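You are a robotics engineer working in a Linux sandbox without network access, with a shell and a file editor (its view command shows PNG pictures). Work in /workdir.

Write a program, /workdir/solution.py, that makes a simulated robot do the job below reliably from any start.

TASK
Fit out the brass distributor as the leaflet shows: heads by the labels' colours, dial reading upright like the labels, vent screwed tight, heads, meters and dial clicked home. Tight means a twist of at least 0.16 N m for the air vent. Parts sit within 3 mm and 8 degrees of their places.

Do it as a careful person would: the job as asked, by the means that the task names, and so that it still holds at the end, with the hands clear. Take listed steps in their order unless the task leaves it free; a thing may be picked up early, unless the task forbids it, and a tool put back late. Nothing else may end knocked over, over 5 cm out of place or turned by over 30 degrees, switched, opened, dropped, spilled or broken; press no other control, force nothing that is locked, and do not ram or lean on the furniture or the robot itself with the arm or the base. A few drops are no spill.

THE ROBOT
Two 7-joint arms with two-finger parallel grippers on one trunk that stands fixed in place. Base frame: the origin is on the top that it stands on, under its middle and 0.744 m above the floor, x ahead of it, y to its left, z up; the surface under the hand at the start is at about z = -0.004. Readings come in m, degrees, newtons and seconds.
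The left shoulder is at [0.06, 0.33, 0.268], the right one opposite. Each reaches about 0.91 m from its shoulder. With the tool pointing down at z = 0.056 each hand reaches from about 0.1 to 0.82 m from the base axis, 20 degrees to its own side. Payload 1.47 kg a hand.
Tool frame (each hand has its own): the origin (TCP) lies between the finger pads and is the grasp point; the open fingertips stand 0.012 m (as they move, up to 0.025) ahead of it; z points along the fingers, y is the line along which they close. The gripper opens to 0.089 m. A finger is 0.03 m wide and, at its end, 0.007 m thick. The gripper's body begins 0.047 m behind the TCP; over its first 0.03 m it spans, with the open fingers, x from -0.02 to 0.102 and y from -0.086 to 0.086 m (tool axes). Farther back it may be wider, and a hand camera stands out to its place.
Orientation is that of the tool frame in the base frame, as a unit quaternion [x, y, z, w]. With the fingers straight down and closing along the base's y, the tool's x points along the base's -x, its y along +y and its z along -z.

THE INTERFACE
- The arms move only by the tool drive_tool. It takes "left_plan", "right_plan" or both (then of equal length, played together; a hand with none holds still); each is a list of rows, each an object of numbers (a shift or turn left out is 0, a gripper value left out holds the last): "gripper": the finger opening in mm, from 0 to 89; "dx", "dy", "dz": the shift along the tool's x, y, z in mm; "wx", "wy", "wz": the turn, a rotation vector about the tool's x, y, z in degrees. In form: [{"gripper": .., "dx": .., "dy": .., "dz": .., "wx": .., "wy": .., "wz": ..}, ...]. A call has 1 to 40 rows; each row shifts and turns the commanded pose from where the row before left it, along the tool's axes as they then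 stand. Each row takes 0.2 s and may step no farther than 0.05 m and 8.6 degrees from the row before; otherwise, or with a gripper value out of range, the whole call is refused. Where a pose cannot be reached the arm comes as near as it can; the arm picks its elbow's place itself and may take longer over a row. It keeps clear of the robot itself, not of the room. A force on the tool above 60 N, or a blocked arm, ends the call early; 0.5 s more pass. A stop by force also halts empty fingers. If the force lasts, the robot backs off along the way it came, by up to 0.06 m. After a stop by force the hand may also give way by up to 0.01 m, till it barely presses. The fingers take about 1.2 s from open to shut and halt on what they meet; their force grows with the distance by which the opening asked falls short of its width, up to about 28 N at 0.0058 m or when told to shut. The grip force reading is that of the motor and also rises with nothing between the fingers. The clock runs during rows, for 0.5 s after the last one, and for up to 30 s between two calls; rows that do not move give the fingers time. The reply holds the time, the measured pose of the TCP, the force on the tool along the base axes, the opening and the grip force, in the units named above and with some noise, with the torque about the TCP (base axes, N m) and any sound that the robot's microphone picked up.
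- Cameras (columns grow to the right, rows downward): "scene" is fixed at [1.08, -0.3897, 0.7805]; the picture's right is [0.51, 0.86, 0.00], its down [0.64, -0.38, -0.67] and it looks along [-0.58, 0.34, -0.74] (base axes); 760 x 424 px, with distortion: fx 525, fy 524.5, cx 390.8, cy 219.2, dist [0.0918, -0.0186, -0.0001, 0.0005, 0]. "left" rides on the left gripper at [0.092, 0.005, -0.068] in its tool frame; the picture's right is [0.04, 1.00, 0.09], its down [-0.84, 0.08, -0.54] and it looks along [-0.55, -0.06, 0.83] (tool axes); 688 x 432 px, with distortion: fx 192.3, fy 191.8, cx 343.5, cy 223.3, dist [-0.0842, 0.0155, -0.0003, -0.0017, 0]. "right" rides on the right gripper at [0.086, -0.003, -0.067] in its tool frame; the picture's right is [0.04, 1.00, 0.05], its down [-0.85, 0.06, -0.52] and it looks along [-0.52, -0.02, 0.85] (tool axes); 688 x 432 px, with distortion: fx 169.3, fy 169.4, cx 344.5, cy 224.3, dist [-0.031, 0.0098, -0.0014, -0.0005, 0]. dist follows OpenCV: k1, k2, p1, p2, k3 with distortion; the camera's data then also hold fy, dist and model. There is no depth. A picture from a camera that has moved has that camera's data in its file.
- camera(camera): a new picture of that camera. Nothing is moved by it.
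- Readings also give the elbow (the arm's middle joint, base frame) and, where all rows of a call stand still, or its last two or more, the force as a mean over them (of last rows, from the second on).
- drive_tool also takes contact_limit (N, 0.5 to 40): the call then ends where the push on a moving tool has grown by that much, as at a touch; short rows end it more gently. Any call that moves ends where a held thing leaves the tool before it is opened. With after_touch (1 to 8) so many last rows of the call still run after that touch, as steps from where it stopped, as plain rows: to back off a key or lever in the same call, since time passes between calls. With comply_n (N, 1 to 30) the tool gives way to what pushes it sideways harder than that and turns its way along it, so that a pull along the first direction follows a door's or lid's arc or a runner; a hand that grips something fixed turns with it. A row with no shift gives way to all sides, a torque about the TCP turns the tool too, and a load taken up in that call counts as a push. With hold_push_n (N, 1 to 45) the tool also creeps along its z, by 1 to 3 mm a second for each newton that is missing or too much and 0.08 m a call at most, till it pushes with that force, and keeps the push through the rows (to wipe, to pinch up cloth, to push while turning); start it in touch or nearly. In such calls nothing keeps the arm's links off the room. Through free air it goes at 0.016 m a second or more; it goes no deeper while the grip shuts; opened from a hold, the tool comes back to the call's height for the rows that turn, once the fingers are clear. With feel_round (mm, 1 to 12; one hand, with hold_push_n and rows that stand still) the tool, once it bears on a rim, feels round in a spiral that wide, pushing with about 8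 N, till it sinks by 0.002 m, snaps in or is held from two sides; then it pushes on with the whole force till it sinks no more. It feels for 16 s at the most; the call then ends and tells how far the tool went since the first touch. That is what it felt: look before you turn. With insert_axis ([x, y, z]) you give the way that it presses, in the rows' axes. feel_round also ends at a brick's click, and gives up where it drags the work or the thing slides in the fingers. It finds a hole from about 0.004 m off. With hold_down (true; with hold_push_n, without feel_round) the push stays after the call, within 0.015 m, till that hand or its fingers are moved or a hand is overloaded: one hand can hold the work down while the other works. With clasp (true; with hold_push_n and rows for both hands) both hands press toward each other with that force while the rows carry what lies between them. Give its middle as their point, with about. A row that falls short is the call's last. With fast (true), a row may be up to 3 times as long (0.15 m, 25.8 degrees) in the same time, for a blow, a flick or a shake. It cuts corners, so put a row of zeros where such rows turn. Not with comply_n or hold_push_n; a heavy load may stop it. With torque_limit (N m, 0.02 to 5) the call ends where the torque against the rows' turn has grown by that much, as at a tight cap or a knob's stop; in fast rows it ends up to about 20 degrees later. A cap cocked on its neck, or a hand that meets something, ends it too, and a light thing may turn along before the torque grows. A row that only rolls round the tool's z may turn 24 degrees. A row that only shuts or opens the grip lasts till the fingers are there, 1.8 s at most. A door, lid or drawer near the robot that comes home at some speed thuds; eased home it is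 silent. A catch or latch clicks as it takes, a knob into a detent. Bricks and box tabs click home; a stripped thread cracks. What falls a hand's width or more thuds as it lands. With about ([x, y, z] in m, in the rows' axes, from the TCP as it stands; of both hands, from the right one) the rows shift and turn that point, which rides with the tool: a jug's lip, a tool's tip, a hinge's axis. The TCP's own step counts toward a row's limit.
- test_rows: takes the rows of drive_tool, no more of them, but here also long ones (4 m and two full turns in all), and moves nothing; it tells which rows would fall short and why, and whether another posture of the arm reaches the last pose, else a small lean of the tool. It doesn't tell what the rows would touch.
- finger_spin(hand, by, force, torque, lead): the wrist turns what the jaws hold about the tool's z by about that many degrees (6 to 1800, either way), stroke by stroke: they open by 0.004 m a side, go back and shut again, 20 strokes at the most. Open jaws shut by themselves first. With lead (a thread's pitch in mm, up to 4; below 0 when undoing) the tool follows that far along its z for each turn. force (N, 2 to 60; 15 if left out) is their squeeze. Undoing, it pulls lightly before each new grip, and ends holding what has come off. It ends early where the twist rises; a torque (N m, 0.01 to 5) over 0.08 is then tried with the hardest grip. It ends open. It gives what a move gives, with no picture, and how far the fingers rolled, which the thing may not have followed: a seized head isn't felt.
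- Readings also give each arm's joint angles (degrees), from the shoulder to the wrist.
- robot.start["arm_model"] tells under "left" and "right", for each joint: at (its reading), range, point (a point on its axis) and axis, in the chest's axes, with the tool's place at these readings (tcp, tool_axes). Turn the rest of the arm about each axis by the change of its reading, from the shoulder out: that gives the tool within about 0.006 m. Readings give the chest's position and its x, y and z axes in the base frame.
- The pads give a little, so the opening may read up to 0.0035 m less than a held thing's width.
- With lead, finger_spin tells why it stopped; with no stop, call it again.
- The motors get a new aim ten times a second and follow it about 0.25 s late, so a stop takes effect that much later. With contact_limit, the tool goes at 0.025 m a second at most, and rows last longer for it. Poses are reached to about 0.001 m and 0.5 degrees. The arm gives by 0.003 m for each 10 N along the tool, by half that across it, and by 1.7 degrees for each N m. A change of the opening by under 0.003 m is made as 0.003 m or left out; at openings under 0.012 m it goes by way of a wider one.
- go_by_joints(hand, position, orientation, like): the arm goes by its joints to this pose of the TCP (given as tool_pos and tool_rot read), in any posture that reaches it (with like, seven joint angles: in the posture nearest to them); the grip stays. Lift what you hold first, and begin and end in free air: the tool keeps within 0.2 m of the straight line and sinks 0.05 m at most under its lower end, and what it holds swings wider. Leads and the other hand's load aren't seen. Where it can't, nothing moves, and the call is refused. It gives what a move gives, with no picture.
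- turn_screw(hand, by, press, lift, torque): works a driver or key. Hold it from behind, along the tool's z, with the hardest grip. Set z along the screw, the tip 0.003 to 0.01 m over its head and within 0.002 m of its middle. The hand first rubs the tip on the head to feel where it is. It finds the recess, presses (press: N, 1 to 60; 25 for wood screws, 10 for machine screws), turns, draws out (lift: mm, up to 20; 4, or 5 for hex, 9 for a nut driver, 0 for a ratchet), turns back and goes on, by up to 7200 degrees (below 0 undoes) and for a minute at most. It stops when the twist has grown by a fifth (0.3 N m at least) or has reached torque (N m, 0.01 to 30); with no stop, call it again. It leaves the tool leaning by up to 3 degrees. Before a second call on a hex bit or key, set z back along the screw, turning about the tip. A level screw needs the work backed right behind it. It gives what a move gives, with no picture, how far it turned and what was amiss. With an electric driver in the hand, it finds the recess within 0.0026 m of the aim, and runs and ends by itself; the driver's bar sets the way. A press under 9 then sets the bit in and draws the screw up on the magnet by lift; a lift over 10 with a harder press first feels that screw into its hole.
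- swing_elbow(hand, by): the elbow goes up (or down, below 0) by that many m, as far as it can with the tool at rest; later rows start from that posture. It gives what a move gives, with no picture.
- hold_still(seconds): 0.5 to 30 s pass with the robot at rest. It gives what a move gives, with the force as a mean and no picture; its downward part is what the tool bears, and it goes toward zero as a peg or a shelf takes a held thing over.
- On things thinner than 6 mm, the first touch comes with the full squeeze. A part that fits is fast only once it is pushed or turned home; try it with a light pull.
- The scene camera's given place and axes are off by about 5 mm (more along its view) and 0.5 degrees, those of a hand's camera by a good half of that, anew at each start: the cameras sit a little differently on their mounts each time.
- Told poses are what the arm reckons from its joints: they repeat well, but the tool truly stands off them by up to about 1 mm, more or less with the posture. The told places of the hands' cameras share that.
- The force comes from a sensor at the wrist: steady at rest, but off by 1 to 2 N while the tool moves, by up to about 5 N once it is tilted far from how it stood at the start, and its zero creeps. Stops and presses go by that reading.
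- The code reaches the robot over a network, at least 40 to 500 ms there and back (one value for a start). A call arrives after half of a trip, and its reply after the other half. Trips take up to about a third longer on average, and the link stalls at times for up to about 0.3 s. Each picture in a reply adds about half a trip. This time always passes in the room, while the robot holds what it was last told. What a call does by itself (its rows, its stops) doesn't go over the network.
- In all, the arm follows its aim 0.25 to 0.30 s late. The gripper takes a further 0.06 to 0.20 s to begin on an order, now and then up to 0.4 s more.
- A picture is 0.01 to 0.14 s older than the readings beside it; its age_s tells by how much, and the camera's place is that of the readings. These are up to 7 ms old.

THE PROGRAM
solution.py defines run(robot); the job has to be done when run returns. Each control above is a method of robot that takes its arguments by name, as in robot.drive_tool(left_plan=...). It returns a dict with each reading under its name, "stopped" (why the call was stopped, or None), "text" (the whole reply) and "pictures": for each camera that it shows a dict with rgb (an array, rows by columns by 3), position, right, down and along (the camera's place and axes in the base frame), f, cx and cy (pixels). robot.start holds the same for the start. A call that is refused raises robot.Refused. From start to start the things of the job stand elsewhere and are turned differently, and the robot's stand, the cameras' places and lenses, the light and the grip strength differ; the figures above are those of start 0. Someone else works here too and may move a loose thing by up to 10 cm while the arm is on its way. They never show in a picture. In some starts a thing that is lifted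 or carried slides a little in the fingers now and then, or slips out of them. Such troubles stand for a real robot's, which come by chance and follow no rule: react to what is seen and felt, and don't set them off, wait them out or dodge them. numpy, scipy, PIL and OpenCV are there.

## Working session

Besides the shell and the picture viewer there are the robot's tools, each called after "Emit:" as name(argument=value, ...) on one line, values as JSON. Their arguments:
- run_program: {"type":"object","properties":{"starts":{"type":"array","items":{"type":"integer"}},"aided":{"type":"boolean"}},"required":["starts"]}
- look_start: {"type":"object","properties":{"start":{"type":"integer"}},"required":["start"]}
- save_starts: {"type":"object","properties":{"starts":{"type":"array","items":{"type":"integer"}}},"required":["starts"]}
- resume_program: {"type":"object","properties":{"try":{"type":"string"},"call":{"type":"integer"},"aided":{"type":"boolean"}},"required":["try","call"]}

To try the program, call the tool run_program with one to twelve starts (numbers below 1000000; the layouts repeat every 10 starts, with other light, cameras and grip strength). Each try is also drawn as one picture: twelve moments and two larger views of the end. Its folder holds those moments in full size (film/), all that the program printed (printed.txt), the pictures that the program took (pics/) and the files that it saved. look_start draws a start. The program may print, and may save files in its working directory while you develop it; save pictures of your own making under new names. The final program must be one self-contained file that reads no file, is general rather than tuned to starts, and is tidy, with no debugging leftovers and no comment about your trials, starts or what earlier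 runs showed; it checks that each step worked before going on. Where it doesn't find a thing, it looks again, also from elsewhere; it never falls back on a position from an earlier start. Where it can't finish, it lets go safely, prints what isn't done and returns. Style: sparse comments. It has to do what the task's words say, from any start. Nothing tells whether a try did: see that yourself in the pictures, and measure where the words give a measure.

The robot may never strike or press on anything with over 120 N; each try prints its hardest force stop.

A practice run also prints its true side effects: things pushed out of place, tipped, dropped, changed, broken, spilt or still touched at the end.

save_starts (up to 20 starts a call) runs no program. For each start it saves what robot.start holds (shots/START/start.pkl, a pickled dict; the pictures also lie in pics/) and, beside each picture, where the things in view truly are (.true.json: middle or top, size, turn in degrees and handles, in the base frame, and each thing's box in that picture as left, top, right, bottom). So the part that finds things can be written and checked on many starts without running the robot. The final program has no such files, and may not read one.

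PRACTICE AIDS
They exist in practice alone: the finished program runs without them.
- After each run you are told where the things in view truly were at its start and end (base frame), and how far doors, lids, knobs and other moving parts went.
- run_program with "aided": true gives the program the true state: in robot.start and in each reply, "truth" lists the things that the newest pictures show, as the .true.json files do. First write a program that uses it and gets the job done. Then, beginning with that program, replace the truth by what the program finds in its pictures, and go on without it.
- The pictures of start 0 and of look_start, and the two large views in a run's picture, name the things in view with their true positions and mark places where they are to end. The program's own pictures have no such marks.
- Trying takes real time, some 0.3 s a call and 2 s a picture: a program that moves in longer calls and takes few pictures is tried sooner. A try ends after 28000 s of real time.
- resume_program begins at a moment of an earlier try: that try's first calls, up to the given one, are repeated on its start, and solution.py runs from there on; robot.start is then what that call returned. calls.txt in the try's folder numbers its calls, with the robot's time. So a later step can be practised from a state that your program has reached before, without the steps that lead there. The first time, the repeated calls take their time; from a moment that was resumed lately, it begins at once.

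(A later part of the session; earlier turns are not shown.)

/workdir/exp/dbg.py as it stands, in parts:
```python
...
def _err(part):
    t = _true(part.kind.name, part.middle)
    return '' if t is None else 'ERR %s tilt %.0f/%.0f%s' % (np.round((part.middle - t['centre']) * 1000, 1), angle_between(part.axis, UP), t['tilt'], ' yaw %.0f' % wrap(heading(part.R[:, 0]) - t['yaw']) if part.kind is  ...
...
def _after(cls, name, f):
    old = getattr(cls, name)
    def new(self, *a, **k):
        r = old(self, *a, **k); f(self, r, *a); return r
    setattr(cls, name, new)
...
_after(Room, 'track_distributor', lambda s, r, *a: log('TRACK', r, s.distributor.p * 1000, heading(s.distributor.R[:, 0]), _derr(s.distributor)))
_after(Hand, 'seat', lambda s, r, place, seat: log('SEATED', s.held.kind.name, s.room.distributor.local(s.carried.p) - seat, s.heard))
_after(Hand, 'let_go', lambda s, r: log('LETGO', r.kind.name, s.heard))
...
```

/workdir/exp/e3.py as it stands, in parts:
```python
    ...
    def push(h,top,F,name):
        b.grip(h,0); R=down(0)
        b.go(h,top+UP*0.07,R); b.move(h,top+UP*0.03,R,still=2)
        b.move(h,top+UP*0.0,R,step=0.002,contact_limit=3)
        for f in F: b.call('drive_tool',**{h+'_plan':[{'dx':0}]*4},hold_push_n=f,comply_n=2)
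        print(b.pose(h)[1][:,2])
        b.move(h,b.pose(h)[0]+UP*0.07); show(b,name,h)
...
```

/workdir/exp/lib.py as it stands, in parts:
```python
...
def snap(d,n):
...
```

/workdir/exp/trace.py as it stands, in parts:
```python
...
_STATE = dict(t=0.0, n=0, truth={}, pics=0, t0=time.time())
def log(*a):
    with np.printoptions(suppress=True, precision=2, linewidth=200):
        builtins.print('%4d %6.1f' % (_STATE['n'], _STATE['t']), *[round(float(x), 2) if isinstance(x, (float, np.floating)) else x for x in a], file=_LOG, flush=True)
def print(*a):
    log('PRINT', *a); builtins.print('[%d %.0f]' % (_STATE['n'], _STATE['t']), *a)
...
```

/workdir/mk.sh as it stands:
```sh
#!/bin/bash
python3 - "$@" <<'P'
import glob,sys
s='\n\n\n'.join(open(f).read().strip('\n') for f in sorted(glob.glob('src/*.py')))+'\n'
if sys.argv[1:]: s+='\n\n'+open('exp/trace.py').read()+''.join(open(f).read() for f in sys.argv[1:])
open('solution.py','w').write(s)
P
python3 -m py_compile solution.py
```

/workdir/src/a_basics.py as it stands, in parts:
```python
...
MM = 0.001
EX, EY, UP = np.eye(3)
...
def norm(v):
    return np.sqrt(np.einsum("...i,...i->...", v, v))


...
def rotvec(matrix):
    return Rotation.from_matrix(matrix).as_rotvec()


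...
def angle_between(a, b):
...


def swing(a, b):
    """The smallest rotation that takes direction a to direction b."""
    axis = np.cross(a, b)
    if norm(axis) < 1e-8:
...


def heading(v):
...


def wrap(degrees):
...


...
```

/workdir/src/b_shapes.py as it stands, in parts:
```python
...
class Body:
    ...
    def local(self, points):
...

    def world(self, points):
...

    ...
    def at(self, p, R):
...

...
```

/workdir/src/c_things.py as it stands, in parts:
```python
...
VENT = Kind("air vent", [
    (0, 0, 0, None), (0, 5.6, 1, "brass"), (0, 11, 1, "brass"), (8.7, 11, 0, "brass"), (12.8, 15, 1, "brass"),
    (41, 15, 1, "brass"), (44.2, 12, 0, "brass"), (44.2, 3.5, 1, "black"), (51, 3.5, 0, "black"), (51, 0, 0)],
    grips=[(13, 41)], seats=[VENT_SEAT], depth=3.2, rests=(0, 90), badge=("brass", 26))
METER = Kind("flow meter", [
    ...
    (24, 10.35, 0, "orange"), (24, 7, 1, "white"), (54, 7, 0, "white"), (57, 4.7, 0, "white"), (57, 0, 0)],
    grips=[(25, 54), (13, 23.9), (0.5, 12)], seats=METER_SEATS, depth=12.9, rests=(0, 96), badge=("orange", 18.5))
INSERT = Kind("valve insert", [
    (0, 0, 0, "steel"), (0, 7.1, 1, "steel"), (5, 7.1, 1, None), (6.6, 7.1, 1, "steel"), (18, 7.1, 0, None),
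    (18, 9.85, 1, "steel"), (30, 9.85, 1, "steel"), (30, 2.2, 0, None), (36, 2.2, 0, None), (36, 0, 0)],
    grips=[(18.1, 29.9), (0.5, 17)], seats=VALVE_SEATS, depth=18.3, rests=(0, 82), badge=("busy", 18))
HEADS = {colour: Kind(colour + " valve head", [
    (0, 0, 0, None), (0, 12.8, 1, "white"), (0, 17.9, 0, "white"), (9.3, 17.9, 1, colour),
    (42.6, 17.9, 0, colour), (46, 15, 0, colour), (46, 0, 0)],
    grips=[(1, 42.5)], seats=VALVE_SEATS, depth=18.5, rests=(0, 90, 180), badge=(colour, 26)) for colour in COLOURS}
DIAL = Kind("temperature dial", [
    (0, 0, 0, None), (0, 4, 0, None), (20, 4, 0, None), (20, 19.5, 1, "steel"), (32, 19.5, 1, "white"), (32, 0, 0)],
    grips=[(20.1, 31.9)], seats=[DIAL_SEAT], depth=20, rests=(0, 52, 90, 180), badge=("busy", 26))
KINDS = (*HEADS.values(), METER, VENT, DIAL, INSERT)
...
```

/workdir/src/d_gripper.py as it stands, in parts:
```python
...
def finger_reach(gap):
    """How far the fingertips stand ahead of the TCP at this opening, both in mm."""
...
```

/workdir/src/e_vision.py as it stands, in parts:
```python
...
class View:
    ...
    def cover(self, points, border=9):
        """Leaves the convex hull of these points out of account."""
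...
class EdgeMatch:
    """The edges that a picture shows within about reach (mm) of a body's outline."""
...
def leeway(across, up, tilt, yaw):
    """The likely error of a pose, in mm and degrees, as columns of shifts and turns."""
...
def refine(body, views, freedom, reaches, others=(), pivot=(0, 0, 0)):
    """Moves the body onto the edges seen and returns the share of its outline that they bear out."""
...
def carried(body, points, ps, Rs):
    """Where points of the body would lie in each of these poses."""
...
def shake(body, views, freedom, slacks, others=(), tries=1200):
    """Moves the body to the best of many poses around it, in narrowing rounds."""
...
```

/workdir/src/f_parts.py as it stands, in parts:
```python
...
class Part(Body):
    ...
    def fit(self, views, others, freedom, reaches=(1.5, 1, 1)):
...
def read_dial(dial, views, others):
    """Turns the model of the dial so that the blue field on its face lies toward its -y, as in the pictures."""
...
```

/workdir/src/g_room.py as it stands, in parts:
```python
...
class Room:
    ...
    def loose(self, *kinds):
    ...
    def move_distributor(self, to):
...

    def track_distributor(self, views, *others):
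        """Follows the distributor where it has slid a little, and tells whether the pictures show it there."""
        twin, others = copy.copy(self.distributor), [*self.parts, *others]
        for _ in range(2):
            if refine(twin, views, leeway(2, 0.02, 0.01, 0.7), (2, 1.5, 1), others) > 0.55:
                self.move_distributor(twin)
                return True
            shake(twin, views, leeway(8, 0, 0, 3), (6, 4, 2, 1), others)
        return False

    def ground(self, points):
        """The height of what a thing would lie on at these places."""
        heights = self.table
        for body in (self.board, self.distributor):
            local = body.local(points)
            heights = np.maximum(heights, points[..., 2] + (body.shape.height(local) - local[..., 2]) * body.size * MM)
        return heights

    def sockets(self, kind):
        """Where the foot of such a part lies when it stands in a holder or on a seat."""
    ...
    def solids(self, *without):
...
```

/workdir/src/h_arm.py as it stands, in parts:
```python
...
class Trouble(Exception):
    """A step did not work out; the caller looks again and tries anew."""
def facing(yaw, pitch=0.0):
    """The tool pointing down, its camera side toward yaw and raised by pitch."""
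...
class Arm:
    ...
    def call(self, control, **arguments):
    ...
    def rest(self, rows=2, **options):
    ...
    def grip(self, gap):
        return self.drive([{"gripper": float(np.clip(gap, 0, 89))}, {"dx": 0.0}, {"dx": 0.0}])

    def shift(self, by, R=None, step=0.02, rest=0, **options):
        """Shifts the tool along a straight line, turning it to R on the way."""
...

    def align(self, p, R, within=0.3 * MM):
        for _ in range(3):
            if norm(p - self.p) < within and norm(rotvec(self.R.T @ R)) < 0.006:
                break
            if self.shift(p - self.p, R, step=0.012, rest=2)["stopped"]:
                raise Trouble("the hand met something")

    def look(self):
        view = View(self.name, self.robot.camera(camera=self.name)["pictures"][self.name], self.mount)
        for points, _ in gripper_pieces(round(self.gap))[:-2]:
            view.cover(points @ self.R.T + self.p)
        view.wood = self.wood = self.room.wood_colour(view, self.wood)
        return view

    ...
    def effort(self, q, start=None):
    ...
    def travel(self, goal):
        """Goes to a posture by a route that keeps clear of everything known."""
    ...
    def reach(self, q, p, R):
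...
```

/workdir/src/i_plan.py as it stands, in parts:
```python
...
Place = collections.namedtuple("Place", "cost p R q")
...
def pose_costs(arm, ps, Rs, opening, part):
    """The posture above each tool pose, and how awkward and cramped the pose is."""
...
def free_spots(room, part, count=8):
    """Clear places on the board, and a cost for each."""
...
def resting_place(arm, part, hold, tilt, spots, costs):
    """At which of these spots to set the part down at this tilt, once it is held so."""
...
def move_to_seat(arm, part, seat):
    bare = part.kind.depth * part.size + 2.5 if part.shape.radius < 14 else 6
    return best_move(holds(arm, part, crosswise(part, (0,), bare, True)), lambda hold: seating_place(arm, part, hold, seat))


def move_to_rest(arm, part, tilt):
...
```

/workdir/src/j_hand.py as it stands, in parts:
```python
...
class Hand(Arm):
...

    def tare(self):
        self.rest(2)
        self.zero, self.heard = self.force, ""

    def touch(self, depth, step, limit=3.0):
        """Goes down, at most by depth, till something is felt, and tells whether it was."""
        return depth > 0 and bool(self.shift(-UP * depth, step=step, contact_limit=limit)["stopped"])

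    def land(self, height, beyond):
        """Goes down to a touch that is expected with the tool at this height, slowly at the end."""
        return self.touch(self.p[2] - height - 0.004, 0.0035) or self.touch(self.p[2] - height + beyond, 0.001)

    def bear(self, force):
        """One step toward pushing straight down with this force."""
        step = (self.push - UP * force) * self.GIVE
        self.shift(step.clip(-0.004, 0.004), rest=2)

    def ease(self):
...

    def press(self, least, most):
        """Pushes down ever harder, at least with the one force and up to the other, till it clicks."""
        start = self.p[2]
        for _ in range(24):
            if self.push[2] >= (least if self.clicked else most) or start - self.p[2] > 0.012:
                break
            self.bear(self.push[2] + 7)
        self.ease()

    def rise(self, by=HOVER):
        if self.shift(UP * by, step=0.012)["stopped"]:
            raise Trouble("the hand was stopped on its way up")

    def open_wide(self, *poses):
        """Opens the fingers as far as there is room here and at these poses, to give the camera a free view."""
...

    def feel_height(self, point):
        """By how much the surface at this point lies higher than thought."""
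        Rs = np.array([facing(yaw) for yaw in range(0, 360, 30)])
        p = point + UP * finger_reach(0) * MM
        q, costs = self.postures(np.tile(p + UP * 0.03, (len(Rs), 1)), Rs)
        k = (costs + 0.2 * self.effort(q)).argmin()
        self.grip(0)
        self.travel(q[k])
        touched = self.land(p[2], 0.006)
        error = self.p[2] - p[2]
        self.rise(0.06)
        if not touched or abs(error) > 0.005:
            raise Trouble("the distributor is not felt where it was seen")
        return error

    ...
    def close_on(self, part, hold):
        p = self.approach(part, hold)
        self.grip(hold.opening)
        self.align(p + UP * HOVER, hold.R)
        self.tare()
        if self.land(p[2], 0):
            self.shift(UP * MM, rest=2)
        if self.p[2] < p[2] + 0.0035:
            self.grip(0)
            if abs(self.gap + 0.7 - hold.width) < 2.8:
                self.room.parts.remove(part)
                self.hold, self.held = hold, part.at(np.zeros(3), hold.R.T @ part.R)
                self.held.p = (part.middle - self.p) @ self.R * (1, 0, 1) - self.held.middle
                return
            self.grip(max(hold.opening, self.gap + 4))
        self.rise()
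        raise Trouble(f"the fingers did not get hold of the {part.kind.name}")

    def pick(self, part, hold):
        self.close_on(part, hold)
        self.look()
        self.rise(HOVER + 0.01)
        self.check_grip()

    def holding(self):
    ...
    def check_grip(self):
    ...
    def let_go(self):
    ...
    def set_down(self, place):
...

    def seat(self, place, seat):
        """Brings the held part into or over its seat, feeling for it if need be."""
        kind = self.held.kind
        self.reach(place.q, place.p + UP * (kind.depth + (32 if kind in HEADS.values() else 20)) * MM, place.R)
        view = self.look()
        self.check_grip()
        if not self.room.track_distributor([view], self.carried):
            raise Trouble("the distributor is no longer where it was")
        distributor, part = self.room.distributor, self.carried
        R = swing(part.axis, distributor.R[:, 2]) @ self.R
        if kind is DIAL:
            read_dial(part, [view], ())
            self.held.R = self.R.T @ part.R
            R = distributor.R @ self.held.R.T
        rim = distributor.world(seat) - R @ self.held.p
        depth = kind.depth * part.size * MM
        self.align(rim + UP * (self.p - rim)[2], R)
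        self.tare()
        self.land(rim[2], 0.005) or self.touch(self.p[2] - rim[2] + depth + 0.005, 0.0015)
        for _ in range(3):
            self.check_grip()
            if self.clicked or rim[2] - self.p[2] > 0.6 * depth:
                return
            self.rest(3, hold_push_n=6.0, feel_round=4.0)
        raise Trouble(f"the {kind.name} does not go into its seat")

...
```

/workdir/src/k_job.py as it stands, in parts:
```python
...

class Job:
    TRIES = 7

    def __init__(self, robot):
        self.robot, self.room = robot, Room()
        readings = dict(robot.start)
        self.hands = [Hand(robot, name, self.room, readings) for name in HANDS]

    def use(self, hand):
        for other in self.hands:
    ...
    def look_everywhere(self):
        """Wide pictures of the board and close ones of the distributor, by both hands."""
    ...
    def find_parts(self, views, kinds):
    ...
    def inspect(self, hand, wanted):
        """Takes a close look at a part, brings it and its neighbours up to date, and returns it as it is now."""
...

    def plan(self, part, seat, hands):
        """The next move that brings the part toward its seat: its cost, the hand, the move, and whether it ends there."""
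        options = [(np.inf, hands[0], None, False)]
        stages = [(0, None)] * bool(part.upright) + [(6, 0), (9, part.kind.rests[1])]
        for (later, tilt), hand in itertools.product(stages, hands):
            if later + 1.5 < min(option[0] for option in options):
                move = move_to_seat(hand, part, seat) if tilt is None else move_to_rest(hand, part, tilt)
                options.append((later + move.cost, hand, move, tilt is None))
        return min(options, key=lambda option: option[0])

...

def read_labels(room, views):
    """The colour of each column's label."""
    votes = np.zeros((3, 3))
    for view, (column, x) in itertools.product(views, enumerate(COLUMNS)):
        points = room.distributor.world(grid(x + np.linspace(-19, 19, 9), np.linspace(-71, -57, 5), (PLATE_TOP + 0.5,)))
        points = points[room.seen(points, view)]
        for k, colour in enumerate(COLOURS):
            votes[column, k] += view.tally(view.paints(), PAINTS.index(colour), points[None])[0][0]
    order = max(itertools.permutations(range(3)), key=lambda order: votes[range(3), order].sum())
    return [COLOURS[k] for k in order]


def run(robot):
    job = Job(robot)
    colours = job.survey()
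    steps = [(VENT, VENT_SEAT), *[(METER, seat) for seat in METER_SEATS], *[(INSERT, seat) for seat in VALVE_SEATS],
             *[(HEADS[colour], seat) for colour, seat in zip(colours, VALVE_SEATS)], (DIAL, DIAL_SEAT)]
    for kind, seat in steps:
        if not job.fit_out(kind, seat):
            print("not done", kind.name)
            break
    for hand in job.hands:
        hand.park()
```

View /workdir/v/a.png

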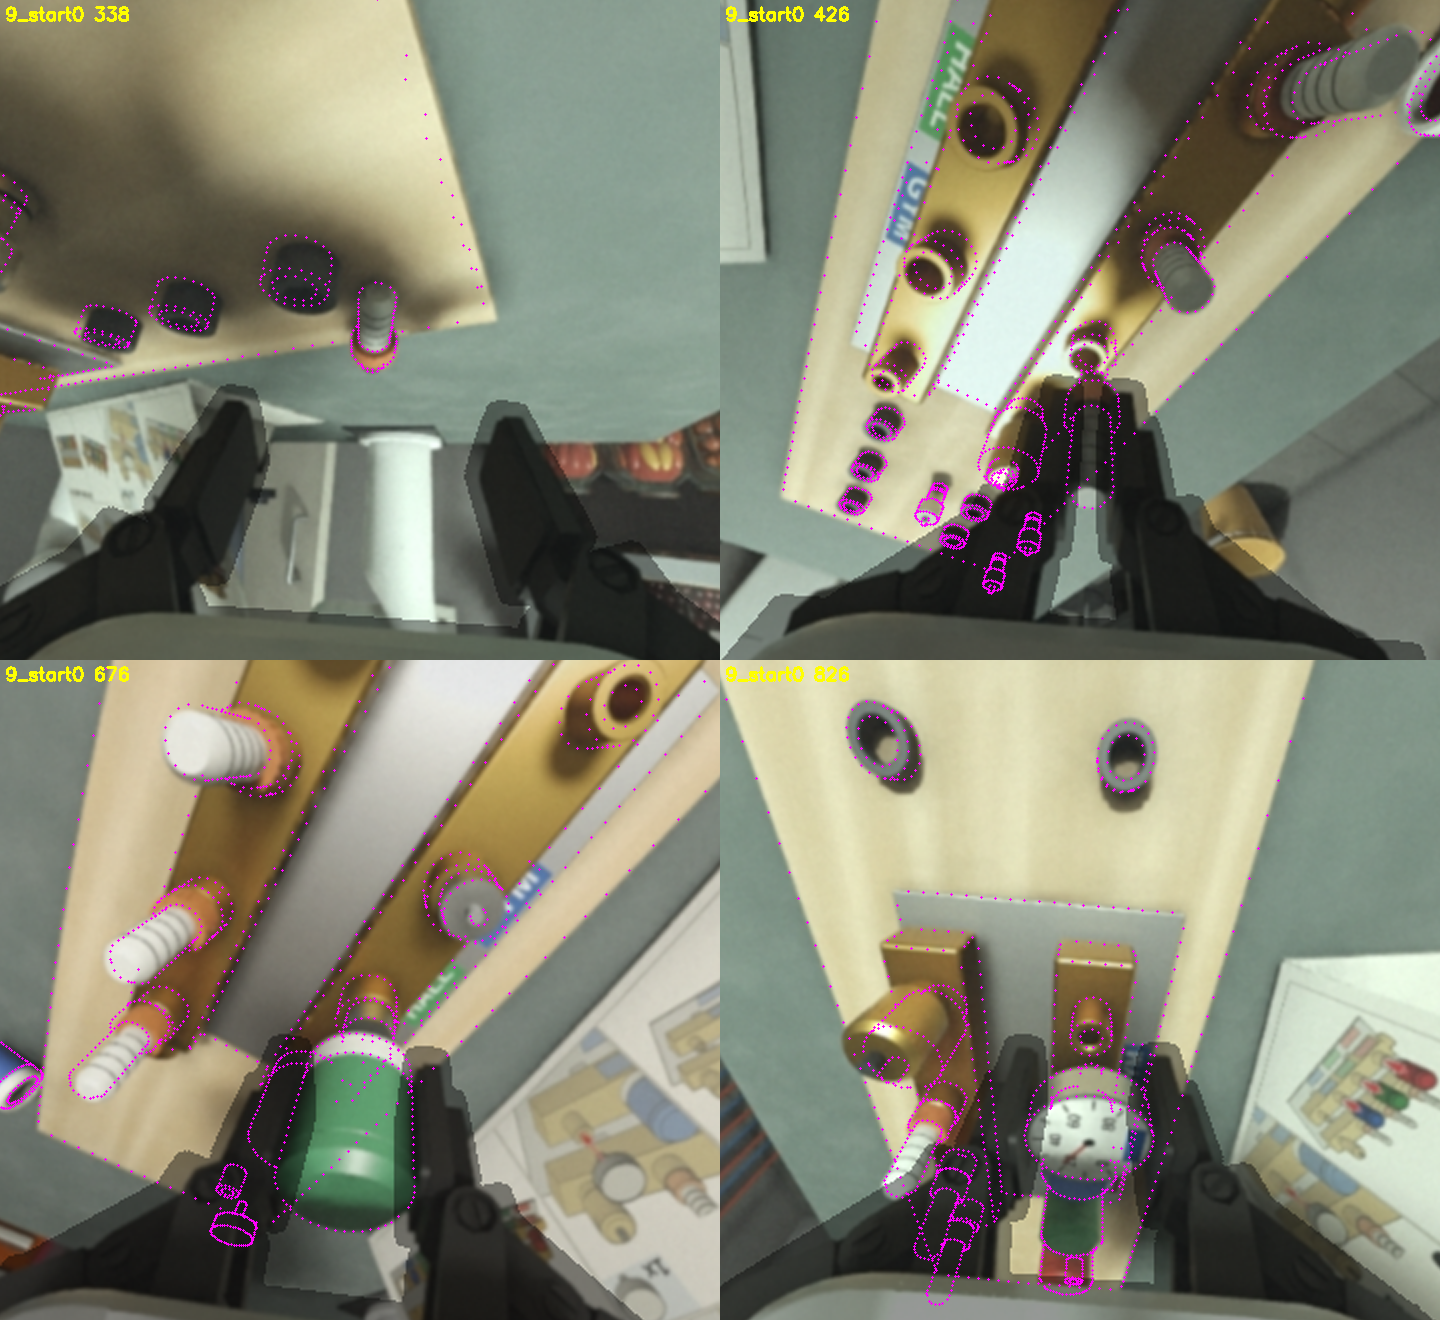

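```bash
cd /workdir && python3 - <<'E'
p='src/g_room.py'; s=open(p).read()
a=s.index('    def track_distributor('); b=s.index('    def ground(')
s=s[:a]+'''    def track_distributor(self, views, *others):
        """Follows the distributor where it has slid a little, and tells whether the pictures show it there."""
        others, fits = [*self.parts, *others], []
        for spread in (0, 4, 12):
            twin = copy.copy(self.distributor)
            if spread:
                shake(twin, views, leeway(spread, 0, 0, spread / 4), (1 + spread / 3, 2, 1), others)
            fits.append((refine(twin, views, leeway(2, 0.02, 0.01, 0.7), (2, 1.5, 1, 1), others), twin))
        support, twin = max(fits, key=lambda fit: fit[0])
        if support > 0.5:
            self.move_distributor(twin)
        return support > 0.5

    def sunk(self, part, seat):
        """How many mm the part has gone into or over this seat; None where it is not upright on it."""
        offset = self.distributor.local(part.p) - seat
        return -offset[2] if part.upright and norm(offset[:2]) < 4 and -part.kind.depth - 8 < offset[2] < 2 else None

'''+s[b:]
open(p,'w').write(s)

p='src/h_arm.py'; s=open(p).read()
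a=s.index('    def align('); b=s.index('    def look(')
s=s[:a]+'''    def align(self, p, R):
        for _ in range(2):
            if norm(p - self.p) < 1.5 * MM and norm(rotvec(self.R.T @ R)) < 0.01:
                break
            if self.shift(p - self.p, R, step=0.012, rest=1)["stopped"]:
                raise Trouble("the hand met something")

'''+s[b:]
s=s.replace('''[{"gripper": float(np.clip(gap, 0, 89))}, {"dx": 0.0}, {"dx": 0.0}]''','''[{"gripper": float(np.clip(gap, 0, 89))}, {"dx": 0.0}]''')
s=s.replace("view.cover(points @ self.R.T + self.p)","view.cover(points @ self.R.T + self.p, 3 if self.mount.any() else 9)")
open(p,'w').write(s)

p='src/c_things.py'; s=open(p).read()
s=s.replace('depth=3.2,','depth=7.7,').replace('depth=12.9,','depth=11.5,').replace('depth=18.3,','depth=17.8,').replace('depth=18.5,','depth=18.2,').replace('depth=20,','depth=18.5,')
open(p,'w').write(s)
p='src/i_plan.py'; s=open(p).read()
s=s.replace("bare = part.kind.depth * part.size + 2.5 if part.shape.radius < 14 else 6","bare = part.kind.depth * part.size + 3 if part.shape.radius < 14 else 12")
open(p,'w').write(s)

p='src/j_hand.py'; s=open(p).read()
a=s.index('    def tare('); b=s.index('    def bear(')
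s=s[:a]+'''    def tare(self):
        self.zero, self.heard = self.force, ""

    def touch(self, by, step, limit=3.0):
        """Shifts the tool, at most by so much, till something is felt, and tells whether it was."""
        return bool(self.shift(by, step=step, contact_limit=limit)["stopped"])

    def land(self, p, beyond):
        """Goes down to a touch that is expected with the tool at p, slowly at the end."""
        self.tare()
        return self.touch(p + UP * 0.005 - self.p, 0.004) or self.touch(p - UP * beyond - self.p, 0.0012)

'''+s[b:]
a=s.index('    def press('); b=s.index('    def rise(')
s=s[:a]+'''    def press(self, lowest, most):
        """Pushes down ever harder till it clicks, but not below this height or beyond this force."""
        for _ in range(24):
            if self.clicked or self.push[2] >= most or self.p[2] < lowest:
                break
            self.bear(self.push[2] + 9)
        self.ease()
        return self.clicked

'''+s[b:]
s=s.replace("touched = self.land(p[2], 0.006)","touched = self.land(p, 0.006)")
s=s.replace('''        self.tare()
        if self.land(p[2], 0):
            self.shift(UP * MM, rest=2)
''','''        self.land(p, 0)
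''')
s=s.replace("if self.p[2] < p[2] + 0.0035:","if self.p[2] < p[2] + 0.003:")
s=s.replace('''        self.tare()
        self.check_grip()
        touched = self.land(place.p[2], 0.01)''','''        self.check_grip()
        touched = self.land(place.p, 0.01)''')
a=s.index('    def seat(')
s=s[:a]+'''    def bring(self, place, seat):
        """Carries the held part to its seat and lowers it till it touches."""
        kind = self.held.kind
        self.reach(place.q, place.p + UP * (kind.depth + (34 if kind in HEADS.values() else 22)) * MM, place.R)
        view = self.look()
        self.check_grip()
        if not self.room.track_distributor([view], self.carried):
            raise Trouble("the distributor is no longer where it was")
        distributor, part = self.room.distributor, self.carried
        R = swing(part.axis, distributor.R[:, 2]) @ self.R
        if kind is DIAL:
            read_dial(part, [view], ())
            self.held.R = self.R.T @ part.R
            R = distributor.R @ self.held.R.T
        rim = distributor.world(seat) - R @ self.held.p
        self.align(rim + UP * (self.p - rim)[2], R)
        self.land(rim, (kind.depth + 6) * MM)

    def caught(self):
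        """Whether the held part is stopped on two opposite sides, as it is in a hole or on a stud."""
        start, ends = self.p, []
        for side in (1, -1):
            if not self.touch(start + side * 0.0035 * self.R[:, 1] - self.p, 0.0006, 2.5):
                self.shift(start - self.p, step=0.002)
                return False
            ends.append(self.p)
        self.shift((ends[0] - ends[1]) / 2)
        return True

    def home_height(self, seat):
        """The height of the tool with the held part home in this seat."""
        return (self.room.distributor.world(seat - UP * self.held.kind.depth) - self.R @ self.held.p)[2]

    def engage(self, seat):
        """Works the held part into or over its seat, feeling for it if need be."""
        kind, home = self.held.kind, self.home_height(seat)

        def deep():
            self.check_grip()
            return self.clicked or self.p[2] < home + 0.45 * kind.depth * MM

        for attempt in range(4):
            if attempt:
                self.rest(3, hold_push_n=6.0, feel_round=3.0 + attempt)
                self.ease()
            if deep():
                return
            self.touch(UP * (home - 0.004 - self.p[2]), 0.0012, 6.0)
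            if deep() or self.caught():
                return
        raise Trouble(f"the {kind.name} does not go into its seat")

    def screw_tight(self):
        for _ in range(3):
            reply = self.call("finger_spin", hand=self.name, by=1000, force=20, torque=self.TWIST, lead=1.5)
            if reply["stopped"]:
                return "torque" in reply["stopped"]
        return False

    def secure(self, seat):
        """Screws or pushes the held part home, and tells whether that was felt or heard."""
        if self.held.kind is VENT:
            return self.screw_tight()
        if self.held.kind is INSERT:
            self.press(self.home_height(seat) - 0.002, 5)
            return True
        return self.press(self.home_height(seat) - 0.003, 35)

    def press_on(self, part):
        """Pushes a part home with shut fingers, and tells whether it clicked."""
        p = self.point_at(part.world(UP * part.shape.length))
        clicked = self.land(p, 0.008) and self.press(self.p[2] - 0.012, 50)
        self.rise()
        return clicked
'''
a=s.index('    def feel_height('); b=s.index('        touched = self.land(p, 0.006)')
s=s[:a]+'''    def point_at(self, point):
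        """Brings the shut fingers over this point, and returns where the tool stands when they touch it."""
        Rs = np.array([facing(yaw) for yaw in range(0, 360, 30)])
        p = point + UP * finger_reach(0) * MM
        q, costs = pose_costs(self, np.tile(p + UP * 0.003, (len(Rs), 1)), Rs, 0, None)
        if not np.isfinite(costs.min()):
            raise Trouble("the fingertips can't be brought there")
        self.grip(0)
        self.travel(q[(costs + 0.2 * self.effort(q)).argmin()])
        return p

    def feel_height(self, point):
        """By how much the surface at this point lies higher than thought."""
        p = self.point_at(point)
'''+s[b:]
s=s.replace('''    def bring(self''','''    def put_by(self):
        """Frees the hand after a step that went wrong."""
        self.rest(3)
        part = self.carried
        if not self.holding():
            part.p[2], part.R, part.views = self.room.ground(part.p[None])[0], np.eye(3), []
            self.held = None
            self.room.parts.append(part)
            self.rise()
            return
        self.rise(0.03)
        part, hold = self.carried, self.hold._replace(p=self.p, R=self.R)
        places = [resting_place(self, part, hold, tilt, *free_spots(self.room, part)) for tilt in part.kind.rests[:2]]
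        self.set_down(next((place for place in places if np.isfinite(place.cost)), Place(*self.hold[:4])))

    def bring(self''')
open(p,'w').write(s)

p='src/k_job.py'; s=open(p).read()
a=s.index('    def plan('); b=s.index('def read_labels(')
s=s[:a]+'''    def plan(self, part, step, hands):
        """The next move that brings the part toward its seat: its cost, the hand, the move, and the tilt that it ends at."""
        options = [(np.inf, min(hands, key=lambda hand: norm(hand.chain.shoulder - part.p)), None, 0)]
        stages = [(0, None)] * bool(part.upright) + [(6, 0), (10 + 3 * step.detours, part.kind.rests[1])]
        for (later, tilt), hand in itertools.product(stages, hands):
            if later + 1.5 < min(option[0] for option in options):
                move = move_to_seat(hand, part, step.seat) if tilt is None else move_to_rest(hand, part, tilt)
                options.append((later + move.cost, hand, move, tilt))
        return min(options, key=lambda option: option[0])

    def choose(self, step):
        """The part to go on with, and the hand for it."""
        room = self.room
        if not room.loose(step.kind):
            self.find_parts(sum(self.look_everywhere(), []), KINDS)
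        parts = room.loose(step.kind)
        if not parts:
            raise Trouble(f"no {step.kind.name} is to be seen")
        parts = [part for part in parts if not part.views or room.sunk(part, step.seat) is not None] or parts
        plans = [self.plan(part, step, self.hands) for part in parts]
        k = np.argmin([plan[0] for plan in plans])
        return parts[k], plans[k][1]

    def confirm(self, part, step, views):
        """Counts the part as fitted if it was made fast and the pictures show it in its place."""
        room = self.room
        if not step.fast or not room.track_distributor(views):
            return False
        home = part.at(room.distributor.world(step.seat - UP * part.kind.depth), room.distributor.R)
        seen = copy.copy(home)
        shake(seen, views, leeway(0, 3, 0, 0), (1,), room.solids(part), tries=60)
        seen.fit(views, room.solids(part), leeway(0.3, 1, 0.3, 0))
        if seen.score < 0.2 or norm(seen.p - home.p) > 0.0027:
            return False
        if part.kind is DIAL and not (read_dial(seen, views, ()) and angle_between(seen.R[:, 0], home.R[:, 0]) < 6):
            return False
        part.p, part.R, part.fitted = home.p, home.R, True
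        return True

    def advance(self, step):
        """Makes one move toward filling the seat, and tells whether it is filled."""
        part, hand = self.choose(step)
        part = self.inspect(hand, part)
        on_seat = self.room.sunk(part, step.seat) is not None
        if on_seat and self.confirm(part, step, part.views):
            return True
        cost, hand, move, tilt = self.plan(part, step, [hand])
        if not np.isfinite(cost):
            raise Trouble(f"the fingers can't get at the {part.kind.name}")
        if on_seat and tilt is None:
            hand.close_on(part, move.hold)
        else:
            hand.pick(part, move.hold)
            if tilt is not None:
                hand.set_down(move.place)
                step.detours += tilt > 0
                return False
            hand.bring(move.place, step.seat)
        hand.engage(step.seat)
        step.fast = hand.secure(step.seat)
        part = hand.let_go()
        if not step.fast and part.kind is not VENT:
            step.fast = hand.press_on(part)
        hand.open_wide()
        return self.confirm(part, step, [hand.look()])

    def fit_out(self, step):
        for _ in range(self.TRIES):
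            try:
                for hand in self.hands:
                    if hand.held:
                        hand.put_by()
                if self.advance(step):
                    return True
            except Trouble as trouble:
                print(f"{step.kind.name}: {trouble}")
        return False


'''+s[b:]
s=s.replace('''class Job:
''','''class Step:
    """One seat to fill. fast: the part in it has clicked or come tight; detours: how often a part was laid elsewhere first."""

    def __init__(self, kind, seat):
        self.kind, self.seat, self.fast, self.detours = kind, np.array(seat), False, 0


class Job:
''')
s=s.replace("job.fit_out(kind, seat)","job.fit_out(Step(kind, seat))").replace("TRIES = 7","TRIES = 9")
open(p,'w').write(s)

p='exp/dbg.py'; s=open(p).read()
s=s.replace("_after(Hand, 'seat', lambda s, r, place, seat: log('SEATED', s.held.kind.name, s.room.distributor.local(s.carried.p) - seat, s.heard))",
"""for _n in ('bring', 'engage', 'secure'):
    _after(Hand, _n, lambda s, r, *a, n=_n: log(n.upper(), s.held.kind.name, s.room.distributor.local(s.carried.p) - a[-1], s.heard))
_fit = Part.fit
def _fit2(s, *a, **k):
    _fit(s, *a, **k); _STATE['fit'] = s
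Part.fit = _fit2
_after(Job, 'confirm', lambda s, r, part, step, views: log('CONFIRM', r, part.kind.name, step.fast, _STATE['fit'].score, s.room.distributor.local(_STATE['fit'].p) - step.seat, _err(part)))""")
open(p,'w').write(s)
E
cat > exp/t10.py <<'E'
exec(open('/workdir/exp/lib.py').read())
d='009_start0'
for n in (131,231,308,426,461,497,536,603,676,775,826):
    room,v,held=snap(d,n); t=[t for t in v.meta['truth'] if 'brass' in t['name']][0]; t0=time.time()
    room.parts=[p for p in room.parts]
    e=lambda:np.round((room.distributor.world((0,0,31.8))-t['centre'])*1000,1)
    a=e(); r=room.track_distributor([v],held); print(n,a,r,e(),round(wrap(heading(room.distributor.R[:,0])-t['yaw']),1),'%.2f'%EdgeMatch(room.distributor,v,1,room.parts+[held]).support.mean(),'%.1fs'%(time.time()-t0))
E
python3 -W ignore exp/t10.py; ./mk.sh exp/dbg.py
```

```text
131 [-0.6 -0.3  0.1] True [-1.2 -0.3  0.1] -0.0 0.72 0.2s
231 [ 4.8 -2.4  0.1] True [-1.8 -0.6  0.1] -0.2 0.78 0.1s
308 [-2.8  3.4  0.1] True [-1.   0.4  0.1] -0.3 0.80 0.2s
426 [-0.2  4.8  0.1] True [-1.7  0.1  0.1] -0.1 0.78 0.2s
461 [-0.7  4.3  0.1] True [-1.2  0.   0.1] -0.2 0.75 0.2s
497 [-1.3  3.8  0.1] True [-1.4 -0.   0.1] -0.1 0.77 0.2s
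536 [-1.7  2.6  0.1] True [-1.1  0.2  0.1] -0.2 0.77 0.2s
603 [-0.2  3.2  0.1] True [-1.2  0.2  0.1] -0.0 0.75 0.2s
676 [-1.2  1.5  0.1] True [-1.5 -0.2  0.1] -0.0 0.69 0.1s
775 [-1.5  0.3  0.1] True [-1.6 -0.4  0.1] 0.0 0.68 0.1s
826 [-1.6 -0.2  0.1] True [-1.1 -0.6  0.1] 0.0 0.69 0.1s
```

```bash
cd /workdir && ls && wc -l src/*.py && cat mk.sh && cat exp/dbg.py && cat lg.sh
```

```text
__pycache__
exp
lg.sh
log.sh
mk.sh
mont.py
par.sh
pics
runs
shots
solution.py
src
start0
v
   63 src/a_basics.py
  165 src/b_shapes.py
   61 src/c_things.py
   39 src/d_gripper.py
  308 src/e_vision.py
  152 src/f_parts.py
  103 src/g_room.py
  241 src/h_arm.py
  177 src/i_plan.py
  230 src/j_hand.py
  201 src/k_job.py
 1740 total
#!/bin/bash
python3 - "$@" <<'P'
import glob,sys
s='\n\n\n'.join(open(f).read().strip('\n') for f in sorted(glob.glob('src/*.py')))+'\n'
if sys.argv[1:]: s+='\n\n'+open('exp/trace.py').read()+''.join(open(f).read() for f in sys.argv[1:])
open('solution.py','w').write(s)
P
python3 -m py_compile solution.py
def _true(name, near):
    T = [t for t in (_STATE['truth'] or []) if t['name'] == name]
    return min(T, key=lambda t: norm(near - t['centre'])) if T else None
def _err(part):
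    t = _true(part.kind.name, part.middle)
    return '' if t is None else 'ERR %s tilt %.0f/%.0f%s' % (np.round((part.middle - t['centre']) * 1000, 1), angle_between(part.axis, UP), t['tilt'], ' yaw %.0f' % wrap(heading(part.R[:, 0]) - t['yaw']) if part.kind is DIAL else '')
def _derr(D):
    t = _true('brass distributor', D.p)
    return '' if t is None else 'DERR %s %.1f' % (np.round((D.world((0, 0, 31.8)) - t['centre']) * 1000, 1), wrap(heading(D.R[:, 0]) - t['yaw']))
def _after(cls, name, f):
    old = getattr(cls, name)
    def new(self, *a, **k):
        r = old(self, *a, **k); f(self, r, *a); return r
    setattr(cls, name, new)
_SNAP = []
def _snap(s, r):
    room = s.room; B = lambda b: (b.p.copy(), b.R.copy(), b.size)
    _SNAP.append(dict(n=_STATE['n'], name=s.name, mount=s.mount.copy(), wood=s.wood, D=B(room.distributor), B=B(room.board), L=B(room.leaflet),
                      parts=[(p.kind.name, p.p.copy(), p.R.copy(), p.fitted, p.score) for p in room.parts], held=s.held and (s.held.kind.name, s.held.p.copy(), s.held.R.copy())))
    pickle.dump(_SNAP, open('snap.pkl', 'wb'))
    if s.held: log('HELD', s.held.kind.name, _err(s.carried))
_after(Arm, 'look', _snap)
_after(Job, 'survey', lambda s, r: log('SURVEY', r, _derr(s.room.distributor), s.room.board.size, [h.mount[:3] * 1000 for h in s.hands]))
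_after(Job, 'find_parts', lambda s, r, *a: log('PARTS', ' '.join('%s %.2f' % (p.kind.name[:4], p.score) for p in s.room.loose())))
_after(Job, 'inspect', lambda s, r, *a: log('INSPECT', r.kind.name, r.score, r.middle * 1000, _err(r)))
_after(Hand, 'feel_height', lambda s, r, *a: log('HEIGHT', r * 1000))
_after(Hand, 'approach', lambda s, r, part, hold: log('APPROACH cost', hold.cost, 'w', hold.width, 'lean %d' % np.degrees(np.arctan2(part.axis @ hold.R[:, 0], -part.axis @ hold.R[:, 2])), 'moved', (r - hold.p) * 1000, part.score, _err(part)))
_after(Room, 'track_distributor', lambda s, r, *a: log('TRACK', r, s.distributor.p * 1000, heading(s.distributor.R[:, 0]), _derr(s.distributor)))
for _n in ('bring', 'engage', 'secure'):
    _after(Hand, _n, lambda s, r, *a, n=_n: log(n.upper(), s.held.kind.name, s.room.distributor.local(s.carried.p) - a[-1], s.heard))
_fit = Part.fit
def _fit2(s, *a, **k):
    _fit(s, *a, **k); _STATE['fit'] = s
Part.fit = _fit2
_after(Job, 'confirm', lambda s, r, part, step, views: log('CONFIRM', r, part.kind.name, step.fast, _STATE['fit'].score, s.room.distributor.local(_STATE['fit'].p) - step.seat, _err(part)))
_after(Hand, 'let_go', lambda s, r: log('LETGO', r.kind.name, s.heard))
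_run = run
def run(robot):
    t0 = time.process_time()
    _run(Traced(robot))
    log('END cpu', time.process_time() - t0, 'real', time.time() - _STATE['t0'])
#!/bin/bash
awk -v a=$2 -v b=$3 '$1>=a && $1<=b' runs/$1/log.txt | sed -E "s/ +/ /g; s/contact_limit/cl/; s/'stopped': //; s/, 'stopped in row[^}]*//; s/\[ /[/g; s/ \]/]/g; s/d: \[-?0(.0)?, -?0(.0)?, -?0(.0)?\]//" | cut -c1-${4:-260}
```

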